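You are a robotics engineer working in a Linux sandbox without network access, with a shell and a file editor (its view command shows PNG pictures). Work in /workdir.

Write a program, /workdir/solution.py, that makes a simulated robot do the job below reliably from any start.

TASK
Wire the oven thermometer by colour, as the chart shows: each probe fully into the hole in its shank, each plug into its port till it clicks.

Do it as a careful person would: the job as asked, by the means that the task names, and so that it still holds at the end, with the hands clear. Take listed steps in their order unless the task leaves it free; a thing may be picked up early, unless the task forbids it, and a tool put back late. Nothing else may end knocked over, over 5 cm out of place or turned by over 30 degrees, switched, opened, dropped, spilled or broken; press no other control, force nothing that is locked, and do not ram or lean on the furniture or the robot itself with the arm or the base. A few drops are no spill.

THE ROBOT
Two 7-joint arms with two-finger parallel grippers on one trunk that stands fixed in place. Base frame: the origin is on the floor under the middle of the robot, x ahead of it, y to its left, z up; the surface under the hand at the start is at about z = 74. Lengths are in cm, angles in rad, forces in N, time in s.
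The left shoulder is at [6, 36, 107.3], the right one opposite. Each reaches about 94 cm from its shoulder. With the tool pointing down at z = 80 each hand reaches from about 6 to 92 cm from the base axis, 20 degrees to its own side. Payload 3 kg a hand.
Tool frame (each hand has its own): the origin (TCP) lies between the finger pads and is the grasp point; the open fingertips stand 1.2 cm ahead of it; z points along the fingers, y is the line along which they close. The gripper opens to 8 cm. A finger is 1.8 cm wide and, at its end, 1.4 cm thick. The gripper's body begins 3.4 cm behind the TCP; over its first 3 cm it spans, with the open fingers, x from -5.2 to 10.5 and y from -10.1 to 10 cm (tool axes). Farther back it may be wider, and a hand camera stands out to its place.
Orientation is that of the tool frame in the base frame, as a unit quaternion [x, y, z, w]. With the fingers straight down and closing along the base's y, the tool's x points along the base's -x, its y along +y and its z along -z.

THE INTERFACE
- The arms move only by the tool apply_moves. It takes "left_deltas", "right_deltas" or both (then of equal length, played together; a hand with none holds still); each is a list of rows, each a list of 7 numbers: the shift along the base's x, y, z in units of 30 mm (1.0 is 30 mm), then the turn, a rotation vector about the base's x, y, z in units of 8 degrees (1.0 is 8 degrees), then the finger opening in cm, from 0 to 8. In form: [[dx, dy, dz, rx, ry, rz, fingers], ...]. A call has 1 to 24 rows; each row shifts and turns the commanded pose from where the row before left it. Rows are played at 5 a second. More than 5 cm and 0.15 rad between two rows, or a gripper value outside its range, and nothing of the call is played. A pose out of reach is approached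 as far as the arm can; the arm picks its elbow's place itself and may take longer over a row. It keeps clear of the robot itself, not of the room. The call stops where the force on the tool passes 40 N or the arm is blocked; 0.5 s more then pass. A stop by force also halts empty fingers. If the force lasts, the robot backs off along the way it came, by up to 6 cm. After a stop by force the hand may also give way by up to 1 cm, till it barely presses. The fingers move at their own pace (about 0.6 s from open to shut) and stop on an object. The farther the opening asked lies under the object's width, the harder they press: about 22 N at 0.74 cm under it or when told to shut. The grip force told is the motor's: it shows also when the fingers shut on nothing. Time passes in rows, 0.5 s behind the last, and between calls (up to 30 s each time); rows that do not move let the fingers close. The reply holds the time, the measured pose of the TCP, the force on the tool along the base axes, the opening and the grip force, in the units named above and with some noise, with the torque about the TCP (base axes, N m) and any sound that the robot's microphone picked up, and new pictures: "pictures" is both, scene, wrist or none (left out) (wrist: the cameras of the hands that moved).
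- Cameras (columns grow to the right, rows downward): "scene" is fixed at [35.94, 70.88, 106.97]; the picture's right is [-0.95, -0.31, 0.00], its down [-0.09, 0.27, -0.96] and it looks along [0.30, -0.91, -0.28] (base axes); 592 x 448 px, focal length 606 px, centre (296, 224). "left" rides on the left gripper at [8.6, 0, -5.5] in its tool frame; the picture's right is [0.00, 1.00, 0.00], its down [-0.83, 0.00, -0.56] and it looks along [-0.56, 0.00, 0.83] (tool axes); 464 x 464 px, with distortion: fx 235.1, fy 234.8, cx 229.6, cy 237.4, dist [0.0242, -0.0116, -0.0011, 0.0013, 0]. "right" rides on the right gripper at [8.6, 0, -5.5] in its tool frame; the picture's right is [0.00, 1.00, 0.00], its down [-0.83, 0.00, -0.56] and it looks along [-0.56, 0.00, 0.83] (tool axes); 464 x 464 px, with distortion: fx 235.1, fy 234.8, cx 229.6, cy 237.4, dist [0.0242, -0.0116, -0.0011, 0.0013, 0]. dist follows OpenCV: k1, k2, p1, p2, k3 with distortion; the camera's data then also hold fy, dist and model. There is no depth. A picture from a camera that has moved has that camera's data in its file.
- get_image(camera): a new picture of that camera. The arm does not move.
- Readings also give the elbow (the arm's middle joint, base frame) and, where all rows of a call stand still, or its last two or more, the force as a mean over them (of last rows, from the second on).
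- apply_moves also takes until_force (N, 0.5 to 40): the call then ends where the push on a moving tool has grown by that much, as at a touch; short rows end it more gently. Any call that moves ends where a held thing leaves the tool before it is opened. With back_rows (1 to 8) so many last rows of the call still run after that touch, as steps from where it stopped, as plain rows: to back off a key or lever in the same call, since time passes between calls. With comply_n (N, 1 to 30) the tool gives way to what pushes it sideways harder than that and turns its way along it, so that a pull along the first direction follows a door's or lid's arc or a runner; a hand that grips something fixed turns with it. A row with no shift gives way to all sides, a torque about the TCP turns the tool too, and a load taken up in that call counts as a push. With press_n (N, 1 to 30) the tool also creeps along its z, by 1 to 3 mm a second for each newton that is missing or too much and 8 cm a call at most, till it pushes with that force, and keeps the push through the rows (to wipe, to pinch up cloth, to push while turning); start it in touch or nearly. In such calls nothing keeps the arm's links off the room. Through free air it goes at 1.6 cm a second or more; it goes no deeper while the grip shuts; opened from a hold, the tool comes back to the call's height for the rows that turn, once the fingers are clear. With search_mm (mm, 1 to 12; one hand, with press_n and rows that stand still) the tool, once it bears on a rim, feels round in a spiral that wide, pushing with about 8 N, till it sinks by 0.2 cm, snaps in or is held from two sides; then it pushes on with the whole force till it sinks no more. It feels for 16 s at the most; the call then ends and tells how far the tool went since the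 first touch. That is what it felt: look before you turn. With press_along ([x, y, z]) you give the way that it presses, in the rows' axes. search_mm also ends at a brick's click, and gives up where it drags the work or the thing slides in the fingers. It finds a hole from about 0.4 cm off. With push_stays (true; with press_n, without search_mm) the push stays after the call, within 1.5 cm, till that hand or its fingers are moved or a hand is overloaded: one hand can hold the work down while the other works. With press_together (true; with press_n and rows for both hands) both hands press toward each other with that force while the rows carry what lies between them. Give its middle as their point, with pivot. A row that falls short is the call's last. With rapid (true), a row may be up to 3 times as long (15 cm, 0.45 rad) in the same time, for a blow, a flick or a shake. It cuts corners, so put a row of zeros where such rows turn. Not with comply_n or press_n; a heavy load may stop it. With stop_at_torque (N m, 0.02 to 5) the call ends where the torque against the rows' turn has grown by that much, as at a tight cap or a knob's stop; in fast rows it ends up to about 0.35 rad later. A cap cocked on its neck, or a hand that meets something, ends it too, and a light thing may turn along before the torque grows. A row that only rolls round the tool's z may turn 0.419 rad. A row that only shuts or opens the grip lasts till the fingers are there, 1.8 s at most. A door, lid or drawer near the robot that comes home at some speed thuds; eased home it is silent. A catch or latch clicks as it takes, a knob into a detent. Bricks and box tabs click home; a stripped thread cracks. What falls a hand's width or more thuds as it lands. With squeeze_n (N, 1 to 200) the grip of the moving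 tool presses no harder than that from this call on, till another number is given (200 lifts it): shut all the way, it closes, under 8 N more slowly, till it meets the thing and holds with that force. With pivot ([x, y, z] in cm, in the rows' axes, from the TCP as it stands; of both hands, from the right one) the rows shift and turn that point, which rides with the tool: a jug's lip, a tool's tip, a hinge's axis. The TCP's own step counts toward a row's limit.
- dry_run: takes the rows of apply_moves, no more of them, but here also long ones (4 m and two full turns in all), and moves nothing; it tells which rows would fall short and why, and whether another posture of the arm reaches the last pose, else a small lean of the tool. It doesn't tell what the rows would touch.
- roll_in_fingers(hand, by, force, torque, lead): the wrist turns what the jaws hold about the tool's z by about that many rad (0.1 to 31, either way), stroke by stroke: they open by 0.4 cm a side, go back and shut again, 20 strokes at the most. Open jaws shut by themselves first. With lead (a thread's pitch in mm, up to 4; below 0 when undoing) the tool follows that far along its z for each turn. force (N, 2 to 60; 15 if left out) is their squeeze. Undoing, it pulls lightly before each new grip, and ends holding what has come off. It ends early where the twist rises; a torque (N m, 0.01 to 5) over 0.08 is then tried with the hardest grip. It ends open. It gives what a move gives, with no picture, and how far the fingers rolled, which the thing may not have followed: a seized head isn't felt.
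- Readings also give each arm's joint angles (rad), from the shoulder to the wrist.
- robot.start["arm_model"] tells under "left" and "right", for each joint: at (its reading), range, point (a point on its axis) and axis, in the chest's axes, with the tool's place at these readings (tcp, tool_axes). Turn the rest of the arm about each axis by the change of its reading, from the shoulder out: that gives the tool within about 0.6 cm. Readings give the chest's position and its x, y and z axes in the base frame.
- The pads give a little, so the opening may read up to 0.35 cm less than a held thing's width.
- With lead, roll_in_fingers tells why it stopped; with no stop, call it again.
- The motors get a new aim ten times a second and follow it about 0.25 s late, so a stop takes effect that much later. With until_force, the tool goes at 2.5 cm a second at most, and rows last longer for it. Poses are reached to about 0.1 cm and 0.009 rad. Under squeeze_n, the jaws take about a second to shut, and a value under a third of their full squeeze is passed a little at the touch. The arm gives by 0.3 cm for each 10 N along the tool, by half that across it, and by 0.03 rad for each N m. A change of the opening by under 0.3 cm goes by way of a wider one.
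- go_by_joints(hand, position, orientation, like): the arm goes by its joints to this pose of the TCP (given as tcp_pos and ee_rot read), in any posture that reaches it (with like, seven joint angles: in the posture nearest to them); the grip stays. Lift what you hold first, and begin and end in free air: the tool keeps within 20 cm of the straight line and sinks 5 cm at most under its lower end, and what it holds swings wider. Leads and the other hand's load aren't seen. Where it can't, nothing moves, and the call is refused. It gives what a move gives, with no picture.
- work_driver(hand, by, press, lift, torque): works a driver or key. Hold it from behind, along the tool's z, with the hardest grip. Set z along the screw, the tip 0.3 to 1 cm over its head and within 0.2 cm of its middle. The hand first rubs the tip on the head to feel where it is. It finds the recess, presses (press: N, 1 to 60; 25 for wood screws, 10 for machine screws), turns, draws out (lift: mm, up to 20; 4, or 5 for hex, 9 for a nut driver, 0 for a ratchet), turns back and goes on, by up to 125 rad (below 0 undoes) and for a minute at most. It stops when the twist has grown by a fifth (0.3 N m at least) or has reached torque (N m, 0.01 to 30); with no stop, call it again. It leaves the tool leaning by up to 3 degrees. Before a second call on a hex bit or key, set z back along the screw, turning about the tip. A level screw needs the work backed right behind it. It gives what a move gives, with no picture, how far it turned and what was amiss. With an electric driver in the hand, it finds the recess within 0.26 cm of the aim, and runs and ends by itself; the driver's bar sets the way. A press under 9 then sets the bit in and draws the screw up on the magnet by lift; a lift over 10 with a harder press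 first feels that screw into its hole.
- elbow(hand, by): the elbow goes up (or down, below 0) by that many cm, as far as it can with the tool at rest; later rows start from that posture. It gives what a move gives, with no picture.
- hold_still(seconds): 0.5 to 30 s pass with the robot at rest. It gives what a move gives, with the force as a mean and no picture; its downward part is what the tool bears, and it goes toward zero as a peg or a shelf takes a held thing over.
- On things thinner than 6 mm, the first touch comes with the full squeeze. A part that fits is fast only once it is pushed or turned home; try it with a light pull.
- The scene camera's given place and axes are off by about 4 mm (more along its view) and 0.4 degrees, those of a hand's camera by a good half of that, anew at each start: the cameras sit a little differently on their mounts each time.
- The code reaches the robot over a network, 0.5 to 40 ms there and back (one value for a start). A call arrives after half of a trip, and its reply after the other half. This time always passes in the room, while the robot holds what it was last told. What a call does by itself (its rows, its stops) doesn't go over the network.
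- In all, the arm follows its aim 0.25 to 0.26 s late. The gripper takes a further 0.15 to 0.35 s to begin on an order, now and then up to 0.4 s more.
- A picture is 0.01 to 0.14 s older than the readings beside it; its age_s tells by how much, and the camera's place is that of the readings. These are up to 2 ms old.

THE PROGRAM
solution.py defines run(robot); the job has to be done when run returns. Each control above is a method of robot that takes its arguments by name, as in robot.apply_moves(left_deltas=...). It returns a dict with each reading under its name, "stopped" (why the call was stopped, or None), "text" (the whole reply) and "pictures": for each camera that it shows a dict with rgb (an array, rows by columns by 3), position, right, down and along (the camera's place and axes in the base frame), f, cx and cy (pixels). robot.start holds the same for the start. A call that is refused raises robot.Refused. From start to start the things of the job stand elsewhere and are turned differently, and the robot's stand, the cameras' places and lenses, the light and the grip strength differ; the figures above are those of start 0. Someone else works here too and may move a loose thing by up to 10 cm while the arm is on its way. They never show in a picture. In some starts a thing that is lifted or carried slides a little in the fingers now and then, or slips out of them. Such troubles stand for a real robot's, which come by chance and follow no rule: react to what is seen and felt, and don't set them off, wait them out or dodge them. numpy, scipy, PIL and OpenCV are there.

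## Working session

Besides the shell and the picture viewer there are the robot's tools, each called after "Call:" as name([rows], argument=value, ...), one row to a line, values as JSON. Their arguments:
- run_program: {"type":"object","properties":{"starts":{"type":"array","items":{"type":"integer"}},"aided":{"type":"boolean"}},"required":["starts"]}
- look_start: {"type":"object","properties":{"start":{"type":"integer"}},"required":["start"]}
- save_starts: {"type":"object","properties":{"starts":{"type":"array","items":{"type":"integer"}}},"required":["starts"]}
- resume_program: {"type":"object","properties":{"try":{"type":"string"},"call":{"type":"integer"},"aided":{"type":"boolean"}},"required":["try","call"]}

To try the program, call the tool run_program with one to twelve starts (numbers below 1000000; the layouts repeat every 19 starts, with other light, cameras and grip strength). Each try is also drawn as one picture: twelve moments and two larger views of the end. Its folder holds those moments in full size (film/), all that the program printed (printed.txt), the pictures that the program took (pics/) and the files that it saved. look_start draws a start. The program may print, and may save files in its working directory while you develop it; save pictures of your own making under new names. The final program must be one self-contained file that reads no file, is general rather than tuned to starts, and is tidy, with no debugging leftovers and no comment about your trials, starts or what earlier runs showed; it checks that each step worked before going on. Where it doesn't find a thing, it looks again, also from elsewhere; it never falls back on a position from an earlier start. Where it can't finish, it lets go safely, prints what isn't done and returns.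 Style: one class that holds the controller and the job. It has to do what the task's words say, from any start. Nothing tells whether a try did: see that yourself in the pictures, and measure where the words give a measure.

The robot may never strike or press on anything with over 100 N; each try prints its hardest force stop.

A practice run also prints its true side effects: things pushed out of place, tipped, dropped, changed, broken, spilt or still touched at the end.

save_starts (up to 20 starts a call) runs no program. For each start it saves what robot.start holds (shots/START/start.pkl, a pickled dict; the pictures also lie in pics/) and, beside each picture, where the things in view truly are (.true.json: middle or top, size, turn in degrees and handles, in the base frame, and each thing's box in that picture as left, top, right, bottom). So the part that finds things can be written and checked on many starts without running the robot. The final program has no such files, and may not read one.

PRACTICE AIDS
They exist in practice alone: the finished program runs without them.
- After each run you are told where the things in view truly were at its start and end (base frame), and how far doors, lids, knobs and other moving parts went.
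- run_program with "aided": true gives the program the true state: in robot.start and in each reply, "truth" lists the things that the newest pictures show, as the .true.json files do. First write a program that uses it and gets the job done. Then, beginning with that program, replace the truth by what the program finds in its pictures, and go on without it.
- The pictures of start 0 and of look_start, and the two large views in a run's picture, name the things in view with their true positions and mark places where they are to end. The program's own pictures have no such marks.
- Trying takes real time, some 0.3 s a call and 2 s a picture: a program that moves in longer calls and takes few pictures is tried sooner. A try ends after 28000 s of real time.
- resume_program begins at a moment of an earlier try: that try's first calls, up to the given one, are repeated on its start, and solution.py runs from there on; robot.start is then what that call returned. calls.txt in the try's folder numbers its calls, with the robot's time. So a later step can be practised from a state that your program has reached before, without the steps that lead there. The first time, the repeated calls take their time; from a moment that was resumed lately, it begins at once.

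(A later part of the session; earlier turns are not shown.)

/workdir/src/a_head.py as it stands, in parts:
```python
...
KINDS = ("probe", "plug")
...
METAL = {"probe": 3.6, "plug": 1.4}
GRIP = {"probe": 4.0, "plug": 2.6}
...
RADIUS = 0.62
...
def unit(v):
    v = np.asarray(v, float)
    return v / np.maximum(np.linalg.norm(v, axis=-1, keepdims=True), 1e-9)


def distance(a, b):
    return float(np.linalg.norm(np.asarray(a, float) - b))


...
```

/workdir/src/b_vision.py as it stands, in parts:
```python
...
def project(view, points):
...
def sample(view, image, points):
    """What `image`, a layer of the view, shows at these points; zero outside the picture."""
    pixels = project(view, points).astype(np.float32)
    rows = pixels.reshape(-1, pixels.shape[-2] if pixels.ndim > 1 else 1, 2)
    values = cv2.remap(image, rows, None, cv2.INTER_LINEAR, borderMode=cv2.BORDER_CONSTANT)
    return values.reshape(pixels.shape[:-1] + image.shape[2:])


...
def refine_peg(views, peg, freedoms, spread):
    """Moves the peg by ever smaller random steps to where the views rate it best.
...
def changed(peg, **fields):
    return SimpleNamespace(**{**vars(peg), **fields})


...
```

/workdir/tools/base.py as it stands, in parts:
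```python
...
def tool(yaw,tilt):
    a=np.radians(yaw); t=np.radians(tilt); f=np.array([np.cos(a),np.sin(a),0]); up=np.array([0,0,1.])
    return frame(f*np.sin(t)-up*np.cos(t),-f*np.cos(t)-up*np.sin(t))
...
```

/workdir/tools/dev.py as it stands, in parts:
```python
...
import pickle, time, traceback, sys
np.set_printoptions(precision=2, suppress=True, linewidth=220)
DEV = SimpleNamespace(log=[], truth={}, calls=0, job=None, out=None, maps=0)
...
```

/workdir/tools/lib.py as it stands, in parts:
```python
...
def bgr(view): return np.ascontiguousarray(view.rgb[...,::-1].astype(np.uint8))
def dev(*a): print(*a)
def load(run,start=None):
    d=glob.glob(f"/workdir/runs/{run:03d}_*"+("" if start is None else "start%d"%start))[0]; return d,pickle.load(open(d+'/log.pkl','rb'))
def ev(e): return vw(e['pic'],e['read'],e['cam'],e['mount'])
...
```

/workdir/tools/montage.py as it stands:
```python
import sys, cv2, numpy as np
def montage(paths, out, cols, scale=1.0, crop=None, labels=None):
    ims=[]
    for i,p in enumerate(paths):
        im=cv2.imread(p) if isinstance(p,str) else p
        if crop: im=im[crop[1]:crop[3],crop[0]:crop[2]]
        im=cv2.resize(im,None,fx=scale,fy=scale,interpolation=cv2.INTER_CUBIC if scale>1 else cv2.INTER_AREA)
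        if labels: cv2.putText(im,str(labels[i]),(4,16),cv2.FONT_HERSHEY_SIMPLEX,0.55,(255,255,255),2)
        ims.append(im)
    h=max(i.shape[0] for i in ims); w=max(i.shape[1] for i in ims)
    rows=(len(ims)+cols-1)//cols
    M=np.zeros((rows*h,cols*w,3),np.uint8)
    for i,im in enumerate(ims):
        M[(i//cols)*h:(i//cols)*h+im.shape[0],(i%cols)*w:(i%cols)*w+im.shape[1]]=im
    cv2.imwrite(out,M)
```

```bash
cd /workdir; python3 tools/brief.py 9 | cut -c1-520
```

```text
== 009_start11
table 74.00
33:yr 0.89 CROWD reloc1.10 L2 45:yr 0.99 took1.10 C17 held0.51/-0.02 sock0.83/0.02 met0.04 sear(-0.22,0.04,3.65) 119s] 
e1 71:rr 0.96 took1.17 C17 held0.64/-0.03 sock0.83/0.06 met1.33 push(-0.02,0.02,3.66) 164s] 
e8 e3 e2 104:gr 0.92 reloc1.17 L2 116:gr 0.97 took1.14 C17 held0.53/-0.19 sock0.86/0.04 met1.27 push(-0.08,-0.01,3.47) 240s] 
e12 e5 e6 depth 151:br 0.68 reloc1.15 L2 163:br 0.84 took1.15 C17 held0.38/-0.04 sock0.85/0.02 met0.18 sear(-0.11,-0.02,3.63) 319s] 
e1 192:yl 0.97 CROWD reloc1.11 L2 204:yl 0.98 took1.17 C11 <[214 376s] MOVED red-tied lamb shank [-2.2  0.6  0. ]> held0.58/0.02 sock1.00/0.06 met0.28 sear(0.04,0.,1.46) 386s] 
e1 228:rl 0.94 took1.17 C11 held0.63/0.01 sock1.00/0.06 met0.45 push(-0.01,0.02,1.29) 421s] 
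e9 e4 e2 260:gl 0.94 reloc1.17 L2 272:gl 0.97 took1.15 C11 held0.77/-0.02 sock1.00/0.07 met0.19 sear(0.,0.03,1.44) 497s] 
e1 296:bl 0.85 took1.28 C11 held0.48/-0.04 sock1.00/0.02 met0.24 sear(-0.01,0.04,1.37) 534s] 
e1 <[321 556s] end cpu 19.42>
== 009_start12
table 73.98
32:yr 0.87 reloc1.10 L2 44:yr 0.93 took1.12 C17 held0.47/-0.00 sock0.88/0.03 met0.18 sear(-0.04,0.,3.29) pres(-0.02,-0.06,3.50) 121s] 
e14 e9 e6 76:rr 0.90 took1.13 C17 held0.62/0.00 sock0.80/0.05 met1.34 push(-0.01,-0.09,3.67) 173s] 
e7 e4 e1 110:gr 0.95 reloc1.10 L2 122:gr 0.99 took1.11 C17 held0.65/-0.04 sock0.81/0.05 met1.31 push(-0.01,-0.04,3.67) 250s] 
e6 e4 e1 152:br 0.89 took1.16 C17 held0.35/-0.05 sock0.80/0.04 met1.31 push(-0.01,-0.03,3.60) 299s] 
e7 e4 e3 185:yl 0.96 CROWD reloc1.13 L2 197:yl 0.96 took1.11 C11 held0.53/0.01 sock1.00/0.06 met0.16 sear(0.02,-0.02,1.38) 377s] 
e1 222:rl 0.97 took1.15 C11 held0.64/0.00 sock1.00/0.07 met0.48 push(-0.01,0.03,1.20) pres(0.,0.03,1.43) 421s] 
e14 e7 e6 257:gl 0.94 reloc1.15 L2 269:gl 0.99 took1.15 C11 held0.67/-0.05 sock1.00/0.02 met0.40 push(0.03,0.04,1.24) 500s] 
e7 e6 e4 299:bl 0.88 took1.14 C11 held0.45/-0.09 sock1.00/0.06 met0.23 sear(-0.04,0.01,1.38) 547s] 
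e1 <[325 571s] end cpu 17.28>
== 009_start14
table 74.01
<[5 12s] short left ([58.17 -5.95 89.68] -70 -34) ([58.35 -5.53 91.51] -66.93 -32.96) (0.33 1.13 0.87 0.94 -0.88 1.93 -0.16)> 33:yr 0.93 reloc1.19 L2 45:yr 0.97 took1.16 C17 held0.55/0.02 sock0.79/0.02 met0.36 sear(-0.25,0.21,1.08) pres(-0.22,0.28,4.83) pres(-0.11,0.12,6.28) pres(-0.04,0.01,6.39) 138s] FAILED e True False
e26 e17 e10 <[74 146s] MOVED yellow-tied lamb shank [ 1.3 -1.4 -0.4]> 79:rr 0.99 took1.18 C17 held0.70/0.04 sock0.82/0.03 met0.16 sear(-0.13,0.06,3.67) 188s] 
e1 108:gr 0.94 reloc1.15 L2 120:gr 0.95 took1.15 C17 held0.46/-0.11 sock0.85/0.04 met1.16 push(0.01,-0.08,3.48) 261s] 
e10 e4 e3 depth 155:br 0.70 reloc1.14 L2 depth 171:br 0.71 took1.14 C17 held0.37/-0.05 sock0.86/0.02 met1.28 push(-0.,-0.02,3.62) 346s] 
e7 e5 e4 207:yl 0.95 took1.27 C11 held0.53/-0.03 sock1.00/0.03 met0.17 sear(0.03,-0.01,1.33) 403s] 
e1 231:rl 0.99 took1.16 C11 held0.84/0.01 sock1.00/0.04 met0.19 sear(0.,-0.07,1.45) 441s] 
e1 259:gl 0.98 took1.25 C11 held0.67/-0.01 sock1.00/0.02 met0.45 push(0.06,0.03,1.33) 490s] 
e8 e7 e4 288:bl 0.88 took1.17 C11 held0.48/-0.03 sock1.00/0.06 met0.00 sear(0.02,0.01,1.00) pres(0.04,-0.01,1.41) 539s] 
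e14 e7 e5 <[320 566s] end cpu 18.29>
== 009_start2
table 73.99
33:yr 0.89 CROWD reloc0.23 L2 45:yr 1.00 CROWD reloc1.17 L2 57:yr 0.99 CROWD reloc1.14 L2 69:yr 1.00 took1.13 C17 held0.44/-0.08 sock0.86/0.01 met0.14 sear(-0.08,0.06,3.63) 172s] 
e1 95:rr 0.98 took1.12 C17 held0.68/-0.01 sock0.84/0.04 met1.27 push(-0.,0.01,3.68) 217s] 
e8 e6 e1 128:gr 0.94 reloc1.11 L2 140:gr 0.99 took1.12 C17 held0.64/-0.07 sock0.89/0.06 met1.25 push(-0.05,-0.07,3.65) 294s] 
e9 e5 e3 depth 174:br 0.68 reloc1.13 L2 186:br 0.86 took1.15 C17 held0.44/-0.06 sock0.88/0.10 met0.09 sear(-0.07,-0.07,3.59) 373s] 
e1 215:yl 0.99 CROWD <[220 404s] STOP stopped in row 1 (left hand): the force on the tool passed its limit at 40 N (the readings are from after the stop> reloc0.88 L2 226:yl 0.91 took1.14 C11 held0.43/0.01 sock1.00/0.02 met0.02 sear(0.05,-0.08,1.41) 451s] 
e1 252:rl 0.96 took1.24 C11 held0.72/0.02 sock1.00/0.09 met0.21 sear(-0.,-0.,1.45) 494s] 
e0 281:gl 0.98 took1.15 C11 held0.68/-0.05 sock1.00/0.08 met0.17 sear(-0.05,0.,1.38) 547s] 
e1 305:bl 0.75 reloc1.15 L2 317:bl 0.86 took1.14 C11 held0.51/-0.02 sock1.00/0.03 met0.04 sear(-0.04,-0.03,1.42) 605s] 
e1 <[341 622s] end cpu 22.25>
== 009_start3
table 73.98
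32:yr 0.74 took1.17 C17 held0.50/0.02 sock0.84/0.04 met1.23 push(0.04,0.11,3.63) 95s] 
e8 e4 e3 62:rr 0.84 took1.12 C17 held0.58/-0.02 sock0.37/1.38 <[76 135s] STOP stopped in row 10 (right hand): the force on the tool passed its limit at 42 N (the readings are from after the sto> <[76 140s] stopped left ([65.79  1.46 91.17] 0 -14) [67.33  5.57 91.16] stopped in row 10 (right hand): the force on the tool passe> C17 held0.58/-0.00 sock0.30/0.59 <[82 144s] STOP stopped in row 11 (left hand): the force on the tool passed its limit at 54 N (the readings are from after the stop> <[82 147s] stopped left ([
95:rr 0.92 CROWD reloc1.26 L2 107:rr 0.92 took1.23 C17 held0.49/-0.04 sock0.84/0.07 met1.27 push(-0.09,-0.05,3.40) 226s] 
e12 e7 e4 142:gr 0.95 reloc1.11 L2 154:gr 0.99 took1.13 C17 held0.56/-0.04 sock0.86/0.06 met0.15 sear(-0.02,-0.03,3.64) 309s] 
e1 180:br 0.89 took1.14 C17 held0.44/0.00 sock0.83/0.04 met1.18 push(0.,0.07,3.62) 355s] 
e10 e4 e1 213:yl 0.84 reloc1.14 L2 225:yl 0.96 took1.13 C11 held0.55/-0.01 sock1.00/0.02 met0.44 push(0.03,-0.04,1.26) 427s] 
e8 e4 e4 255:rl 0.88 took1.15 C11 held0.60/-0.12 sock1.00/0.02 met-0.02 sear(0.01,-0.01,1.30) 475s] 
e1 284:gl 0.95 reloc1.20 L2 296:gl 0.97 took1.25 C11 held0.54/-0.04 sock1.00/0.07 met-0.03 sear(0.11,0.2,0.88) pres(0.09,0.17,1.35) 554s] 
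e15 e4 e7 327:bl 0.91 took1.15 C11 held0.46/0.02 sock0.88/0.08 met0.08 sear(0.1,0.18,0.94) pres(0.1,0.14,1.41) 605s] 
e14 e5 e5 <[359 633s] end cpu 19.23>
== 009_start9
table 74.01
<[18 38s] short right ([58.97  3.18 89.68] 70 -34) ([59.29  3.   91.48] 66.74 -33.24) (0.21 1.15 1.00 1.02 -0.97 1.94 -0.14)> 33:yr 0.87 reloc1.09 L2 45:yr 0.93 took1.09 C17 held0.56/-0.02 sock0.83/0.04 met1.30 push(-0.04,-0.03,3.59) 119s] 
e6 e5 e3 76:rr 0.92 reloc1.10 L2 88:rr 0.97 took1.13 C17 held0.65/-0.03 sock0.81/0.03 met1.33 push(-0.15,0.07,3.66) 190s] 
e7 e7 e2 123:gr 0.87 reloc1.11 L2 135:gr 0.88 took1.12 C17 held0.55/-0.08 sock0.89/0.04 met1.28 push(-0.01,-0.01,3.60) 269s] 
e10 e5 e3 depth 170:br 0.66 reloc1.13 L2 182:br 0.72 took1.12 C17 held0.32/-0.01 sock0.84/0.02 met1.35 push(-0.06,-0.11,3.62) 346s] 
e13 e4 e2 215:yl 0.80 reloc1.23 L2 227:yl 0.94 reloc1.16 L2 238:yl 0.93 reloc1.18 L2 250:yl 0.97 took1.11 C11 held0.54/0.08 sock1.00/0.06 met0.34 sear(-0.06,0.04,1.48) 461s] 
e1 274:rl 0.97 took1.24 C11 held0.72/0.01 sock1.00/0.03 met0.22 sear(-0.03,-0.03,1.43) 499s] 
e2 302:gl 0.86 reloc1.11 L2 314:gl 0.89 took1.17 C11 held0.56/-0.02 sock1.00/0.05 met0.18 sear(-0.03,0.04,1.39) 573s] 
e2 339:bl 0.76 took1.25 C11 held0.42/-0.05 sock1.00/0.06 met0.25 sear(0.,-0.05,1.41) 617s] 
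e0 <[365 640s] end cpu 22.25>
```

```bash
cd /workdir && awk -F'[[ ]' '$2>=45 && $2<=70' runs/009_start14/dev.txt | cut -c1-170;  awk -F'[[ ]' '$2>=215 && $2<=221' runs/009_start2/dev.txt | cut -c1-330; python3 - <<'E'
exec(open('/workdir/tools/lib.py').read())
ims=[];lab=[]
for s,idx in ((14,(0,1,2,4,5,7)),(12,(0,3,4,6)),(9,(1,7))):
    d,L=load(9,s); W=[i for i,e in enumerate(L) if 'watch' in e]
    for k in idx:
        e=L[W[k]]; v=ev(e); p=e['watch']; c=project(v,p.shoulder).astype(int)
        im=bgr(v); x0,y0=np.clip(c-[60,60],0,464-120); S=3.4
        im=cv2.resize(im[y0:y0+120,x0:x0+120],None,fx=S,fy=S,interpolation=cv2.INTER_CUBIC)
        for kk in (METAL[p.kind],0,-GRIP[p.kind]):
            for off in (-1.2,1.2):
                side=unit(np.cross(p.way,p.shoulder-v.eye))
                q=(project(v,p.shoulder+p.way*kk+side*off)-[x0,y0]+.5)*S; cv2.circle(im,tuple(q.astype(int)),2,(255,0,255),-1)
        t=[t for t in e['truth'] if t['name']==p.colour+' '+p.kind]
        ims.append(im); lab.append(f"s{s} {e['call']} tilt{t[0]['tilt'] if t else '?'}")
montage(ims,'/workdir/view/a.png',4,1.0,None,labels=lab)
E
```

```text
[45 90s] found yellow probe 0.93 0.97 [54.08 29.27 74.63] -54.87 err[-0.01 -0.01 -0.17] tilt90 yaw36.0 crowding [0. 0. 0. 0.] flat True handy True
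[50 96s] took 1.16 0.98 [1.4  0.02 2.76] [0.71 0.01 0.71] err[ 0.06 -0.03 -0.17] tilt90 yaw36.0
[54 102s] carry 16.97
[57 108s] held 0.55 0.02 err[ 0.16 -0.12  0.02] tilt1 yaw44.0 1.16
[58 109s] socket 0.79 [-0.02  0.01  0.  ]
[61 114s] met [-0.    0.03] 0.36
[62 128s] searched [-0.25  0.21] 1.08 False (-0.50 0.00 1.30)
[63 131s] pressed 15 [-0.22  0.28] 4.83 False
[64 134s] pressed 20 [-0.11  0.12] 6.28 False
[65 138s] pressed 26 [-0.04  0.01] 6.39 False
[65 138s] RESULT yellow probe True False
[66 139s] ease [ 2.2 -2.3 26.1]
[68 140s] ease [ 2.8 -4.  16.4]
[70 142s] ease [ 2.4 -2.4  9.8]
[215 396s] found yellow plug 0.93 0.99 [49.98 31.76 74.61] -30.24 err[0.03 0.01 0.01] tilt90 yaw59.0 crowding [0.93 0.95 0.97 0.95] flat True handy True
[215 396s] crowding [1.  1.  1.  1.  1.  1.  1.  0.9 0.9 0.9 0.9]
[220 404s] STOP stopped in row 1 (left hand): the force on the tool passed its limit at 40 N (the readings are from after the stop); the commanded pose is now the measured one
[220 409s] relocate -1.30 ([51.11 31.1  75.45] -30.24 0) ([58.01 35.24 75.51] -75.00 0) True 0.88
[220 409s] lift 1.80
```

View /workdir/view/a.png

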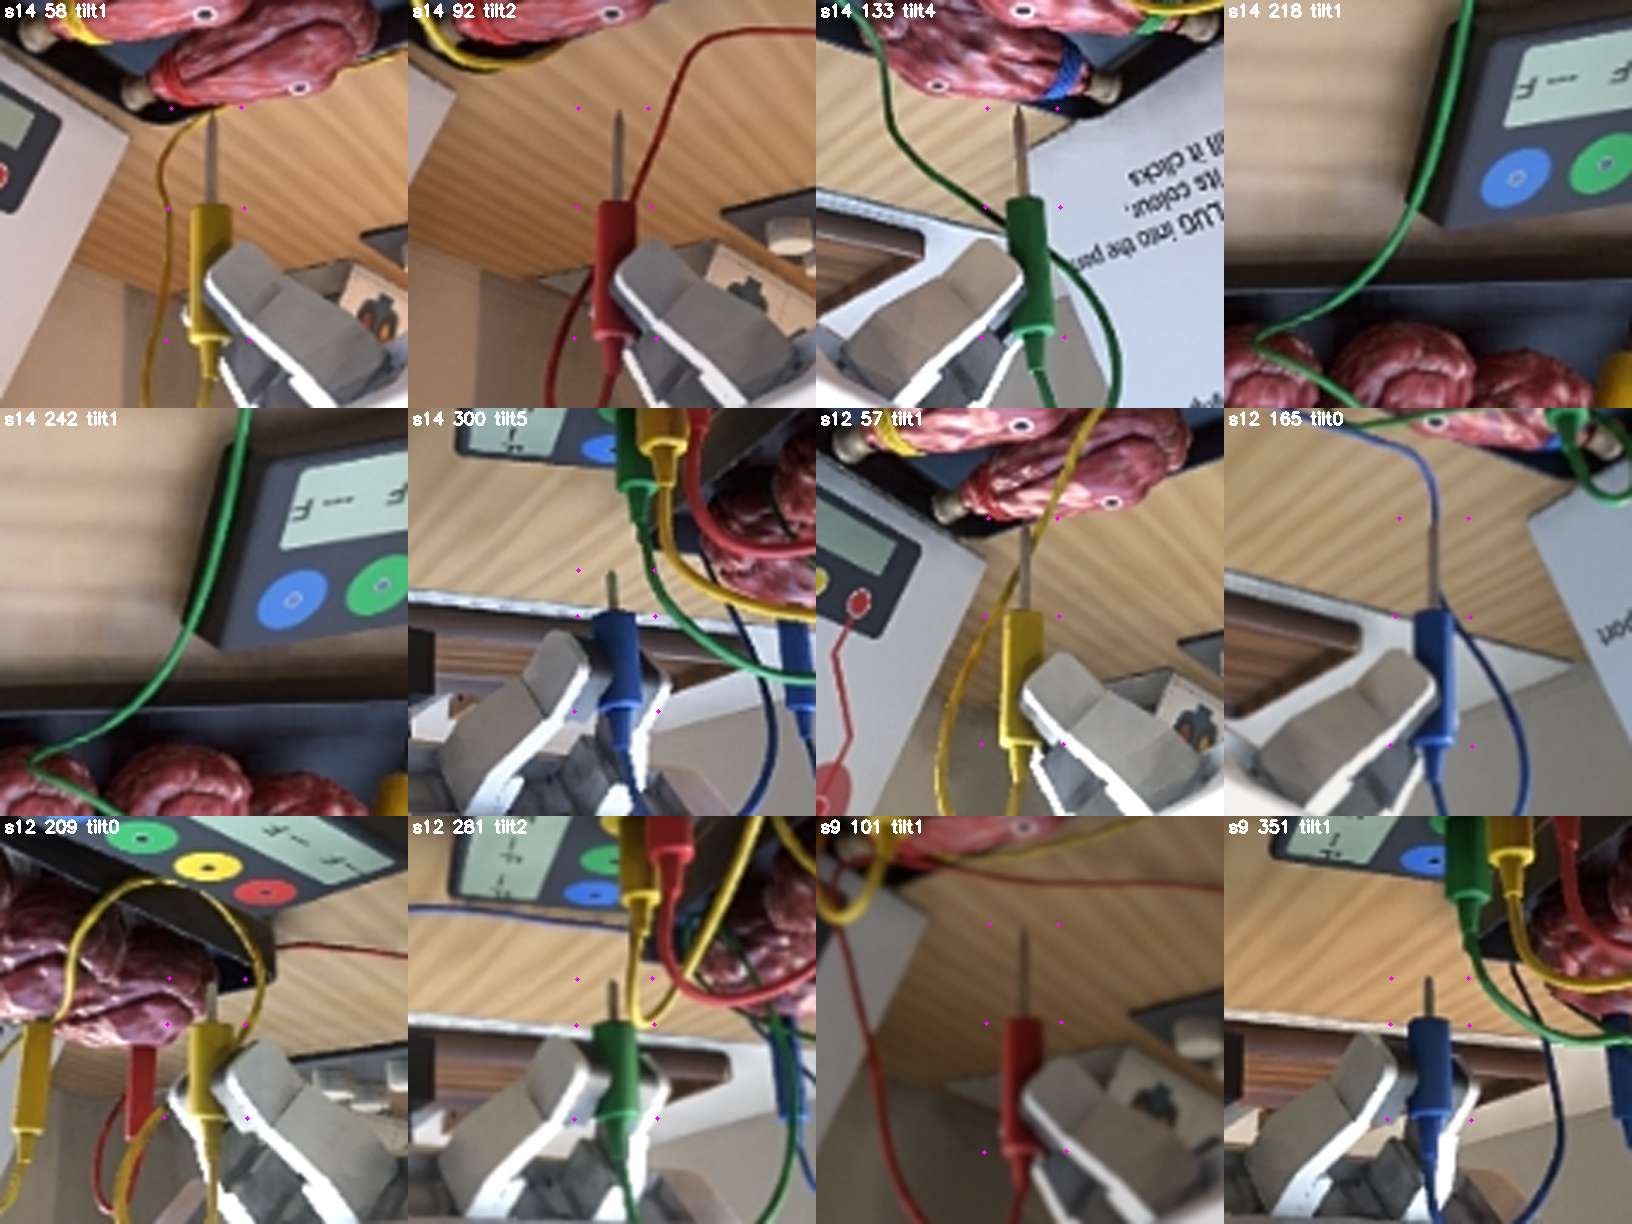

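```bash
mkdir -p /tmp/w && cd /workdir && cat > /tmp/w/fit1.py <<'E'
exec(open('/workdir/tools/lib.py').read())
import re
METAL_RADIUS={'probe':0.2,'plug':0.18}
def edge_rating(view, colour, kind, shoulders, ways, margin):
    shoulders, ways = shoulders[:, None], ways[:, None]
    side = unit(np.cross(ways, shoulders - view.eye))
    margin = max(margin, 0.8*distance(shoulders[0,0],view.eye)/view.focal[0])
    def edges(points, outward):
        a,b=(sample(view, view.root, points + s*outward * margin) for s in (-1,1))
        return np.linalg.norm(a-b,axis=-1)
    spine = shoulders - ways * np.linspace(0.2, GRIP[kind] - 0.2, 14)[:, None]
    g=0
    for sign in (-1,1):
        p=spine + sign * side * RADIUS
        gate=np.clip(sample(view,view.tint[colour],p-sign*side*(margin+.1))*2.5,0,1)*np.clip(1.3-2*sample(view,view.tint[colour],p+sign*side*(margin+.15)),0,1)
        e=edges(p,sign*side); g=g+(gate*e/(e+K)).mean(1)/2
    needle = shoulders + ways * np.linspace(0.4, METAL[kind] - 0.45, 10)[:, None]
    n=0
    for sign in (-1,1):
        e=edges(needle+sign*side*METAL_RADIUS[kind],sign*side); n=n+(e/(e+K)).mean(1)/2
    return g+WN[kind]*n
K=3.0; WN={'probe':.6,'plug':.3}
def refine(views, peg, freedoms, spread, rate, steps=9):
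    shifts, turns = (np.array(part, float) for part in zip(*freedoms))
    chance = np.random.default_rng(0)
    half = GRIP[peg.kind] / 2
    middle, way = peg.shoulder - peg.way * half, peg.way
    for size in spread * 0.72 ** np.arange(steps):
        st = chance.normal(size=(200, len(freedoms))) * size; st[0] = 0
        middles, ways = middle + st @ shifts, Rotation.from_rotvec(st @ turns).apply(way)
        rating = np.mean([rate(view, peg.colour, peg.kind, middles + ways * half, ways, 0.6*size) for view in views], 0)
        top = np.argsort(-rating)[:8]
        middle, way = middles[top].mean(0), unit(ways[top].mean(0))
    return changed(peg, shoulder=middle + way * half, way=way, rating=float(rating[top].mean()))
def samples(run):
    for d in sorted(glob.glob(f'/workdir/runs/{run:03d}_*')):
        L=pickle.load(open(d+'/log.pkl','rb')); s=int(d.split('start')[-1]); txt=open(d+'/dev.txt').read().split('\n')
        for i,e in enumerate(L):
            if 'watch' in e:
                p=e['watch']; side=ev(e); own=ev(L[i-1])
                t=[t for t in L[i-1]['truth'] if t['name']==p.colour+' '+p.kind]
                if not t or np.abs(project(side,p.shoulder)-232).max()>200: continue
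                for v in (side,own): v.root=np.sqrt(v.rgb)
                nxt=[l for l in txt if l.startswith('[') and e['call']<int(l.split()[0][1:])<e['call']+6 and l.split()[2] in('met','searched')]
                yield s,e,p,side,own,t[0],nxt
if __name__=='__main__':
  E=[]
  for s,e,p,side,own,t,nxt in samples(9):
    still=np.zeros(3); ty=own.tool[:,1]; perp=np.cross(ty,p.way)
    cen=lambda q:q.shoulder-q.way*(0.7 if q.kind=='probe' else 1.1)
    a=refine_peg([side],p,[(perp,still),(still,ty*.4)],0.3)
    b=refine([side,own],a,[(perp,still),(ty,still),(still,ty*.4),(still,perp*.4)],0.1,edge_rating,8)
    tilt=lambda q:np.degrees(np.arccos(-q.way[2]))
    tip=lambda q:q.shoulder+q.way*METAL[q.kind]
    er=lambda q:np.array([(cen(q)-t['centre'])@perp,(cen(q)-t['centre'])@ty])
    E.append([*er(p),*er(a),*er(b),tilt(p)-t['tilt'],tilt(a)-t['tilt'],tilt(b)-t['tilt']])
    print(s,e['call'],p.colour[0]+p.kind[1],'T',t['tilt'],'%.1f %.1f'%(tilt(a),tilt(b)),'r%.2f %.2f'%(a.rating,b.rating),er(b),'move',(tip(p)-tip(b))[:2],re.sub(r'\s+',' ',' '.join(' '.join(l.split()[2:]).split('(')[0] for l in nxt)))
  print(np.mean(E,0),np.sqrt(np.mean(np.square(E),0)),sep='\n')
E
python3 /tmp/w/fit1.py
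```

```text
11 58 yr T 3 3.0 3.4 r0.63 0.74 [ 0.04 -0.01] move [ 0.15 -0.27] met [-0.07 -0.06] 0.04 searched [-0.22 0.04] 3.65 True 
11 84 rr T 1 1.4 1.2 r0.61 0.74 [0.04 0.04] move [ 0.08 -0.07] met [-0.02 -0. ] 1.33
11 129 gr T 0 0.3 0.1 r0.49 0.80 [ 0.08 -0.06] move [0.05 0.03] met [-0.06 0. ] 1.27
11 176 br T 2 1.4 2.2 r0.30 0.74 [-0.03  0.08] move [0.16 0.06] met [0.04 0.06] 0.18 searched [-0.11 -0.02] 3.63 True 
12 57 yr T 2 2.5 1.7 r0.58 0.71 [0.02 0.01] move [0.17 0.02] met [0.02 0.01] 0.18 searched [-0.04 0. ] 3.29 False 
12 90 rr T 1 2.2 1.4 r0.51 0.73 [0.01 0.03] move [ 0.04 -0.12] met [-0. -0.06] 1.34
12 135 gr T 0 0.9 0.2 r0.46 0.76 [-0.08 -0.01] move [ 0.06 -0.03] met [ 0.01 -0.05] 1.31
12 165 br T 0 1.2 0.6 r0.29 0.71 [-0.06 -0.  ] move [-0.01  0.02] met [-0. 0.03] 1.31
12 209 yl T 0 2.7 2.0 r0.48 0.53 [-0.04 -0.01] move [ 0.06 -0.16] met [-0. -0.02] 0.16 searched [ 0.02 -0.02] 1.38 True 
12 234 rl T 1 1.7 2.6 r0.39 0.61 [-0.05  0.03] move [ 0.05 -0.08] met [0.02 0.01] 0.48
12 281 gl T 2 1.6 3.5 r0.48 0.68 [-0.04 -0.01] move [0.09 0.07] met [0.06 0.06] 0.40
12 311 bl T 1 3.2 2.4 r0.27 0.63 [-0.09  0.04] move [0.   0.02] met [-0.02 0.03] 0.23 searched [-0.04 0.01] 1.38 True 
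14 58 yr T 1 2.0 0.9 r0.60 0.76 [-0.08  0.04] move [ 0.14 -0.13] met [-0. 0.03] 0.36 searched [-0.25 0.21] 1.08 False 
14 92 rr T 2 2.9 2.1 r0.62 0.81 [-0.02  0.06] move [ 0.19 -0.11] met [ 0.03 -0.04] 0.16 searched [-0.13 0.06] 3.67 True 
14 133 gr T 4 2.7 3.5 r0.56 0.85 [-0.    0.01] move [0.14 0.06] met [ 0. -0.03] 1.16
14 185 br T 1 1.9 1.1 r0.34 0.82 [0.06 0.05] move [-0.01  0.09] met [0.01 0.04] 1.28
14 300 bl T 5 4.4 7.3 r0.38 0.65 [-0.12  0.11] move [0.12 0.18] met [ 0.03 -0.09] 0.00 searched [0.02 0.01] 1.00 False 
2 82 yr T 3 4.3 3.7 r0.62 0.62 [-0.1   0.01] move [ 0.19 -0.19] met [ 0.1 -0.09] 0.14 searched [-0.08 0.06] 3.63 True 
2 108 rr T 0 0.7 0.7 r0.63 0.76 [ 0.01 -0.03] move [ 0.05 -0.06] met [0.04 0. ] 1.27
2 153 gr T 1 3.3 0.5 r0.55 0.78 [-0.02 -0.03] move [0.01 0.08] met [-0. 0.] 1.25
2 199 br T 1 0.9 1.4 r0.33 0.78 [-0.01  0.02] move [0.17 0.13] met [0.07 0.01] 0.09 searched [-0.07 -0.07] 3.59 True 
2 239 yl T 1 1.9 2.8 r0.60 0.49 [-0.04  0.06] move [ 0.02 -0.16] met [0.01 0.09] 0.02 searched [ 0.05 -0.08] 1.41 True 
2 264 rl T 1 2.3 2.0 r0.53 0.60 [-0.06 -0.03] move [-0.04 -0.08] met [0.05 0.01] 0.21 searched [-0. -0.] 1.45 True 
3 45 yr T 1 0.4 1.1 r0.61 0.65 [0.   0.03] move [0.1 0. ] met [0. 0.14] 1.23
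3 75 rr T 1 0.7 0.4 r0.64 0.73 [0.   0.03] move [ 0.01 -0.03] 
3 81 rr T 1 1.6 2.7 r0.58 0.75 [-0.11 -0.04] move [ 0.09 -0.1 ] 
3 120 rr T 1 0.4 4.0 r0.60 0.70 [-0.24  0.02] move [ 0.07 -0.16] met [-0.08 -0.06] 1.27
3 167 gr T 0 0.8 0.2 r0.46 0.82 [0.03 0.01] move [0.   0.01] met [0.1 0. ] 0.15 searched [-0.02 -0.03] 3.64 True 
3 193 br T 1 1.7 1.7 r0.26 0.75 [-0.04 -0.02] move [0.05 0.12] met [-0.03 0.07] 1.18
3 237 yl T 1 1.6 3.7 r0.63 0.59 [-0.14  0.05] move [ 0.06 -0.04] met [ 0.04 -0.03] 0.44
3 267 rl T 1 0.3 4.1 r0.55 0.63 [-0.04  0.03] move [ 0.1  -0.23] met [0.03 0.02] -0.02 searched [ 0.01 -0.01] 1.30 True 
3 308 gl T 4 2.9 3.6 r0.47 0.56 [-0.05  0.04] move [0.19 0.27] met [0.03 0.07] -0.03 searched [0.11 0.2 ] 0.88 False 
3 339 bl T 2 1.0 2.6 r0.33 0.61 [-0.05 -0.01] move [0.01 0.09] met [0.02 0.22] 0.08 searched [0.1 0.18] 0.94 False 
9 58 yr T 1 3.1 2.0 r0.60 0.63 [0.01 0.05] move [-0.02 -0.1 ] met [-0.01 -0. ] 1.30
9 101 rr T 0 1.0 1.6 r0.57 0.72 [-0.1  -0.03] move [ 0.03 -0.03] met [-0.09 0.12] 1.33
9 148 gr T 1 0.3 0.8 r0.50 0.74 [-0.02  0.05] move [0.02 0.04] met [-0.06 0.04] 1.28
9 195 br T 1 2.3 0.7 r0.36 0.78 [-0.04  0.01] move [0.08 0.  ] met [-0.02 -0.06] 1.35
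9 326 gl T 0 0.2 2.6 r0.54 0.64 [-0.07  0.01] move [0.03 0.05] met [0.01 0.04] 0.18 searched [-0.03 0.04] 1.39 True 
9 351 bl T 1 0.4 1.7 r0.42 0.58 [-0.01  0.03] move [0.02 0.04] met [0.01 0.01] 0.25 searched [ 0. -0.05] 1.41 True 
[-0.04  0.   -0.05  0.   -0.04  0.02 -1.04  0.46  0.79]
[0.08 0.04 0.08 0.04 0.07 0.04 1.6  1.08 1.28]
```

```bash
cd /workdir && cat > /tmp/w/v1.py <<'E'
__name__='x'; exec(open('/tmp/w/fit1.py').read())
ims=[];lab=[]
want={(12,281),(14,300),(3,120),(3,237),(3,267),(9,326),(2,239),(12,209)}
for s,e,p,side,own,t,nxt in samples(9):
    if (s,e['call']) not in want: continue
    still=np.zeros(3); ty=own.tool[:,1]; perp=np.cross(ty,p.way)
    a=refine_peg([side],p,[(perp,still),(still,ty*.4)],0.3)
    b=refine([side,own],a,[(perp,still),(ty,still),(still,ty*.4),(still,perp*.4)],0.1,edge_rating,8)
    for v in (side,own):
        R=int((GRIP[p.kind]+METAL[p.kind]+1.6)/2*235/distance(v.eye,p.shoulder)); S=400/(2*R)
        c=project(v,p.shoulder+p.way*(METAL[p.kind]-GRIP[p.kind])/2).astype(int); x0,y0=c-R
        im=cv2.resize(bgr(v)[y0:y0+2*R,x0:x0+2*R],None,fx=S,fy=S,interpolation=cv2.INTER_CUBIC)
        sd=unit(np.cross(b.way,b.shoulder-v.eye))
        for kk in np.arange(-GRIP[p.kind],METAL[p.kind]+.01,.4):
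            for sg in (-1,1):
                q=(project(v,b.shoulder+b.way*kk+sd*sg*(RADIUS if kk<0.01 else .2))-[x0,y0]+.5)*S; cv2.circle(im,tuple(q.astype(int)),1,(255,0,255),-1)
        ims.append(cv2.resize(im,(400,400))); lab.append(f"s{s} {e['call']} tilt{t['tilt']}")
montage(ims,'/workdir/view/a.png',4,1.0,None,labels=lab)
E
python3 /tmp/w/v1.py
```

```text
(no output)
```

View /workdir/view/a.png

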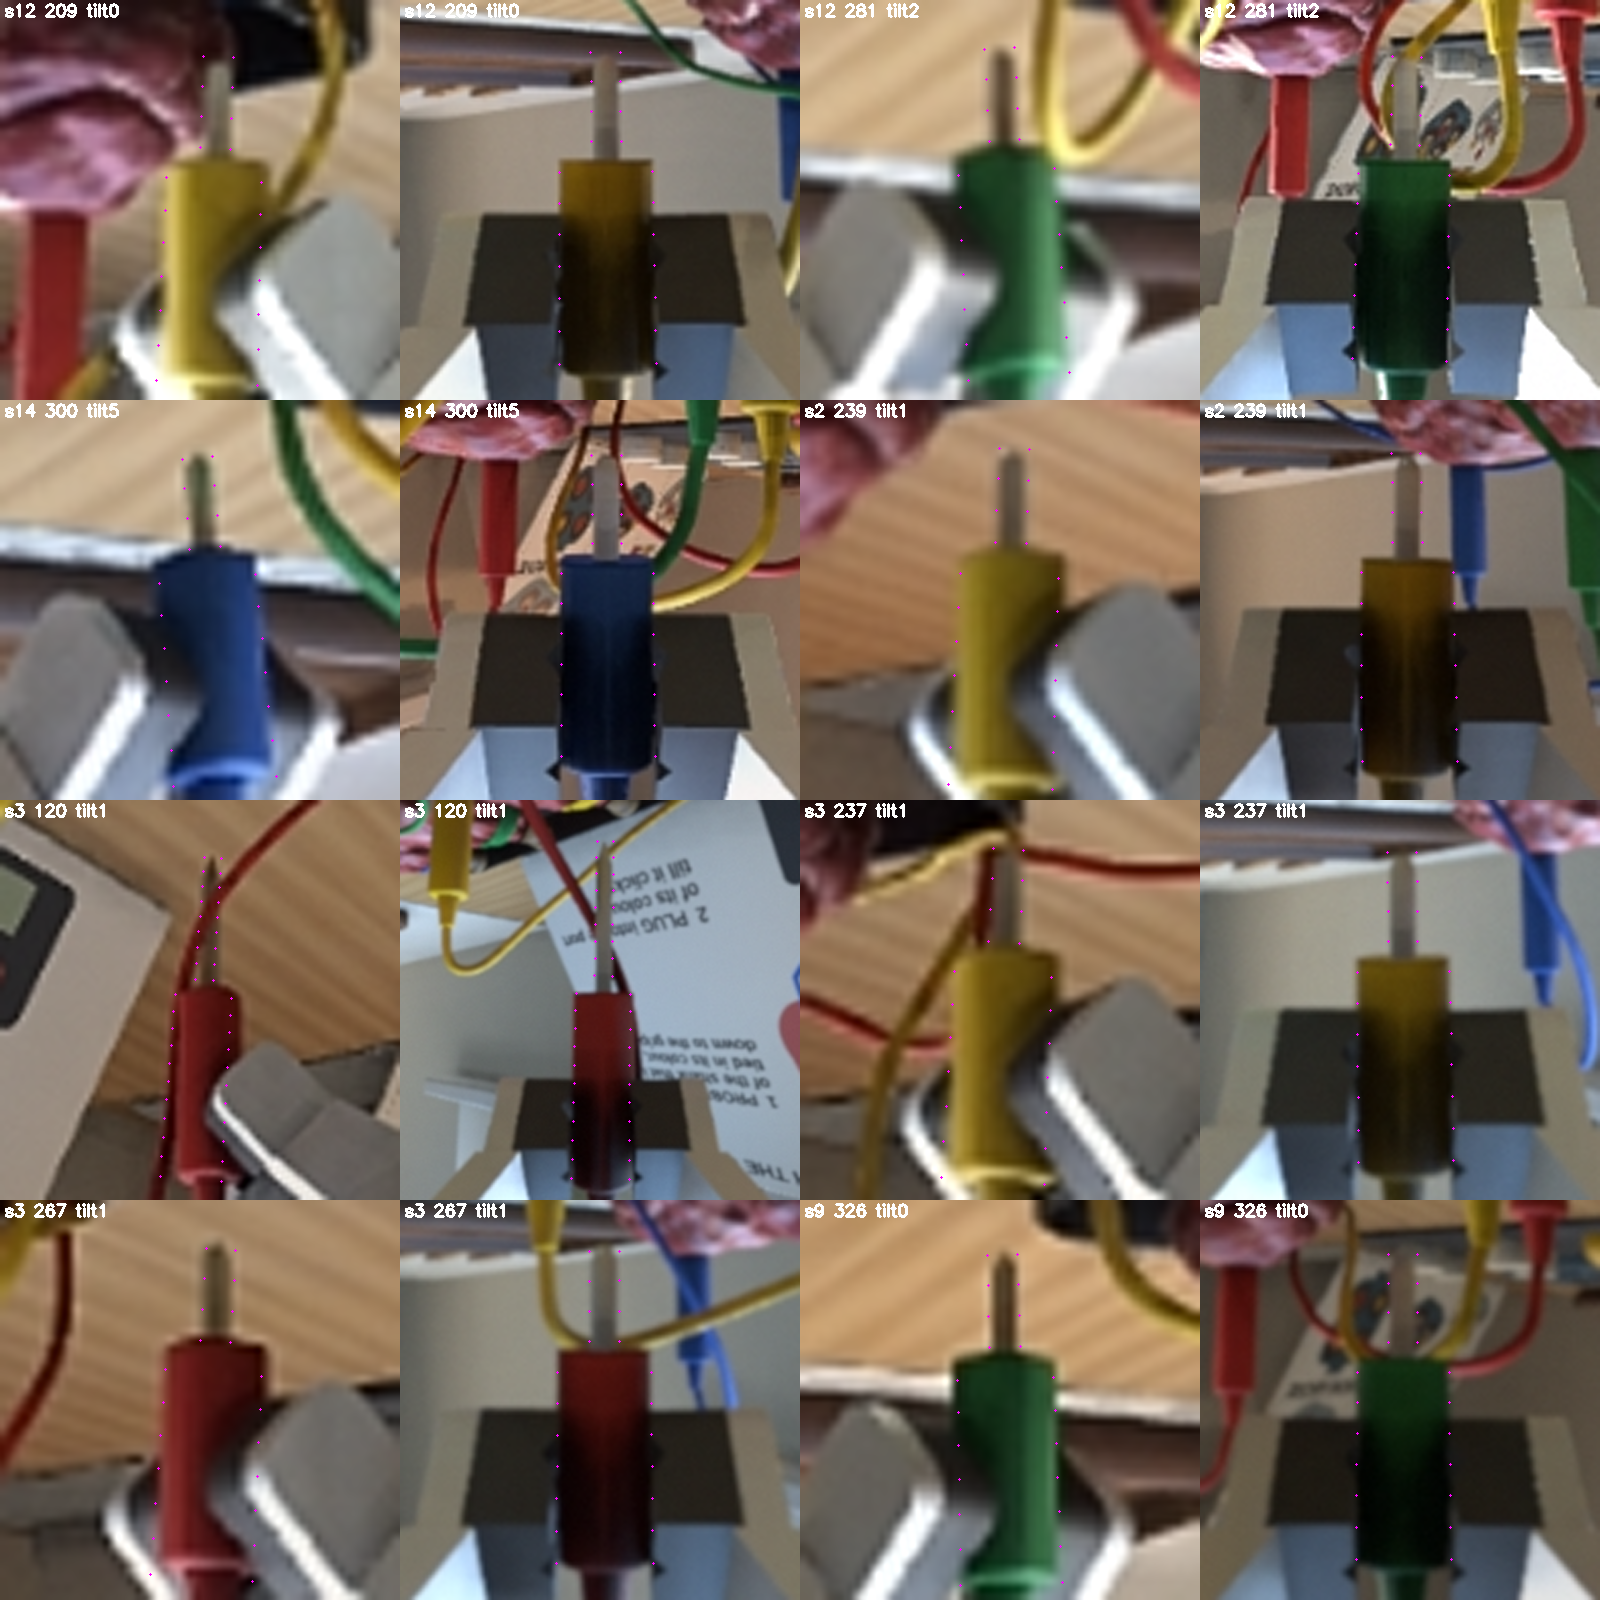

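```bash
cd /workdir && cat > /tmp/w/t1.py <<'E'
__name__='x'; exec(open('/tmp/w/fit1.py').read())
S=list(samples(9)); R0=RADIUS
A=[]
for s,e,p,side,own,t,nxt in S:
    still=np.zeros(3); ty=own.tool[:,1]; perp=np.cross(ty,p.way)
    A.append(refine_peg([side],p,[(perp,still),(still,ty*.4)],0.3))
for RADIUS,mr,wn,K in ((.6,.16,(.6,.3),3),(.58,.16,(.6,.3),3),(.56,.16,(.6,.3),3),(.58,.16,(1,.7),3),(.58,.14,(1,.7),3),(.58,.16,(1,.7),1.5),(.58,.16,(1.6,1.2),3)):
  METAL_RADIUS={'probe':mr,'plug':mr}; WN=dict(zip(KINDS,wn)); E={k:[] for k in KINDS}
  for (s,e,p,side,own,t,nxt),a in zip(S,A):
    still=np.zeros(3); ty=own.tool[:,1]; perp=np.cross(ty,p.way)
    cen=lambda q:q.shoulder-q.way*(0.7 if q.kind=='probe' else 1.1)
    b=refine([side,own],a,[(perp,still),(ty,still),(still,ty*.4),(still,perp*.4)],0.1,edge_rating,8)
    tilt=lambda q:np.degrees(np.arccos(-q.way[2]))
    E[p.kind].append([(cen(b)-t['centre'])@perp,(cen(b)-t['centre'])@ty,tilt(b)-t['tilt'],b.rating])
  print(RADIUS,mr,wn,K,*[f"{k} mean{np.mean(E[k],0).round(3)} sd{np.std(E[k],0).round(3)}" for k in KINDS])
E
sed -i 's/precision=2/precision=3/' /tmp/w/t1.py; python3 /tmp/w/t1.py
```

```text
0.6 0.16 (0.6, 0.3) 3 probe mean[-0.01  0.01  0.38  0.74] sd[0.05 0.03 0.76 0.05] plug mean[-0.04  0.03  2.03  0.6 ] sd[0.07 0.04 0.81 0.05]
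0.58 0.16 (0.6, 0.3) 3 probe mean[-0.01  0.01  0.44  0.73] sd[0.05 0.03 0.83 0.06] plug mean[-0.04  0.05  2.19  0.59] sd[0.07 0.04 1.1  0.05]
0.56 0.16 (0.6, 0.3) 3 probe mean[-0.01  0.01  0.32  0.71] sd[0.08 0.03 0.99 0.06] plug mean[-0.06  0.05  2.83  0.57] sd[0.08 0.04 1.17 0.04]
0.58 0.16 (1, 0.7) 3 probe mean[-0.01  0.01  0.36  0.92] sd[0.05 0.03 0.76 0.07] plug mean[-0.04  0.04  2.07  0.8 ] sd[0.07 0.04 1.07 0.06]
0.58 0.14 (1, 0.7) 3 probe mean[-0.01  0.02  0.32  0.88] sd[0.06 0.03 0.83 0.07] plug mean[-0.05  0.05  2.31  0.78] sd[0.07 0.04 0.99 0.06]
0.58 0.16 (1, 0.7) 1.5 probe mean[-0.02  0.01  0.48  1.2 ] sd[0.06 0.03 0.79 0.07] plug mean[-0.05  0.04  2.06  1.03] sd[0.06 0.03 1.01 0.06]
0.58 0.16 (1.6, 1.2) 3 probe mean[-0.01  0.01  0.27  1.21] sd[0.06 0.03 0.75 0.08] plug mean[-0.04  0.03  2.01  1.07] sd[0.07 0.04 1.01 0.07]
```

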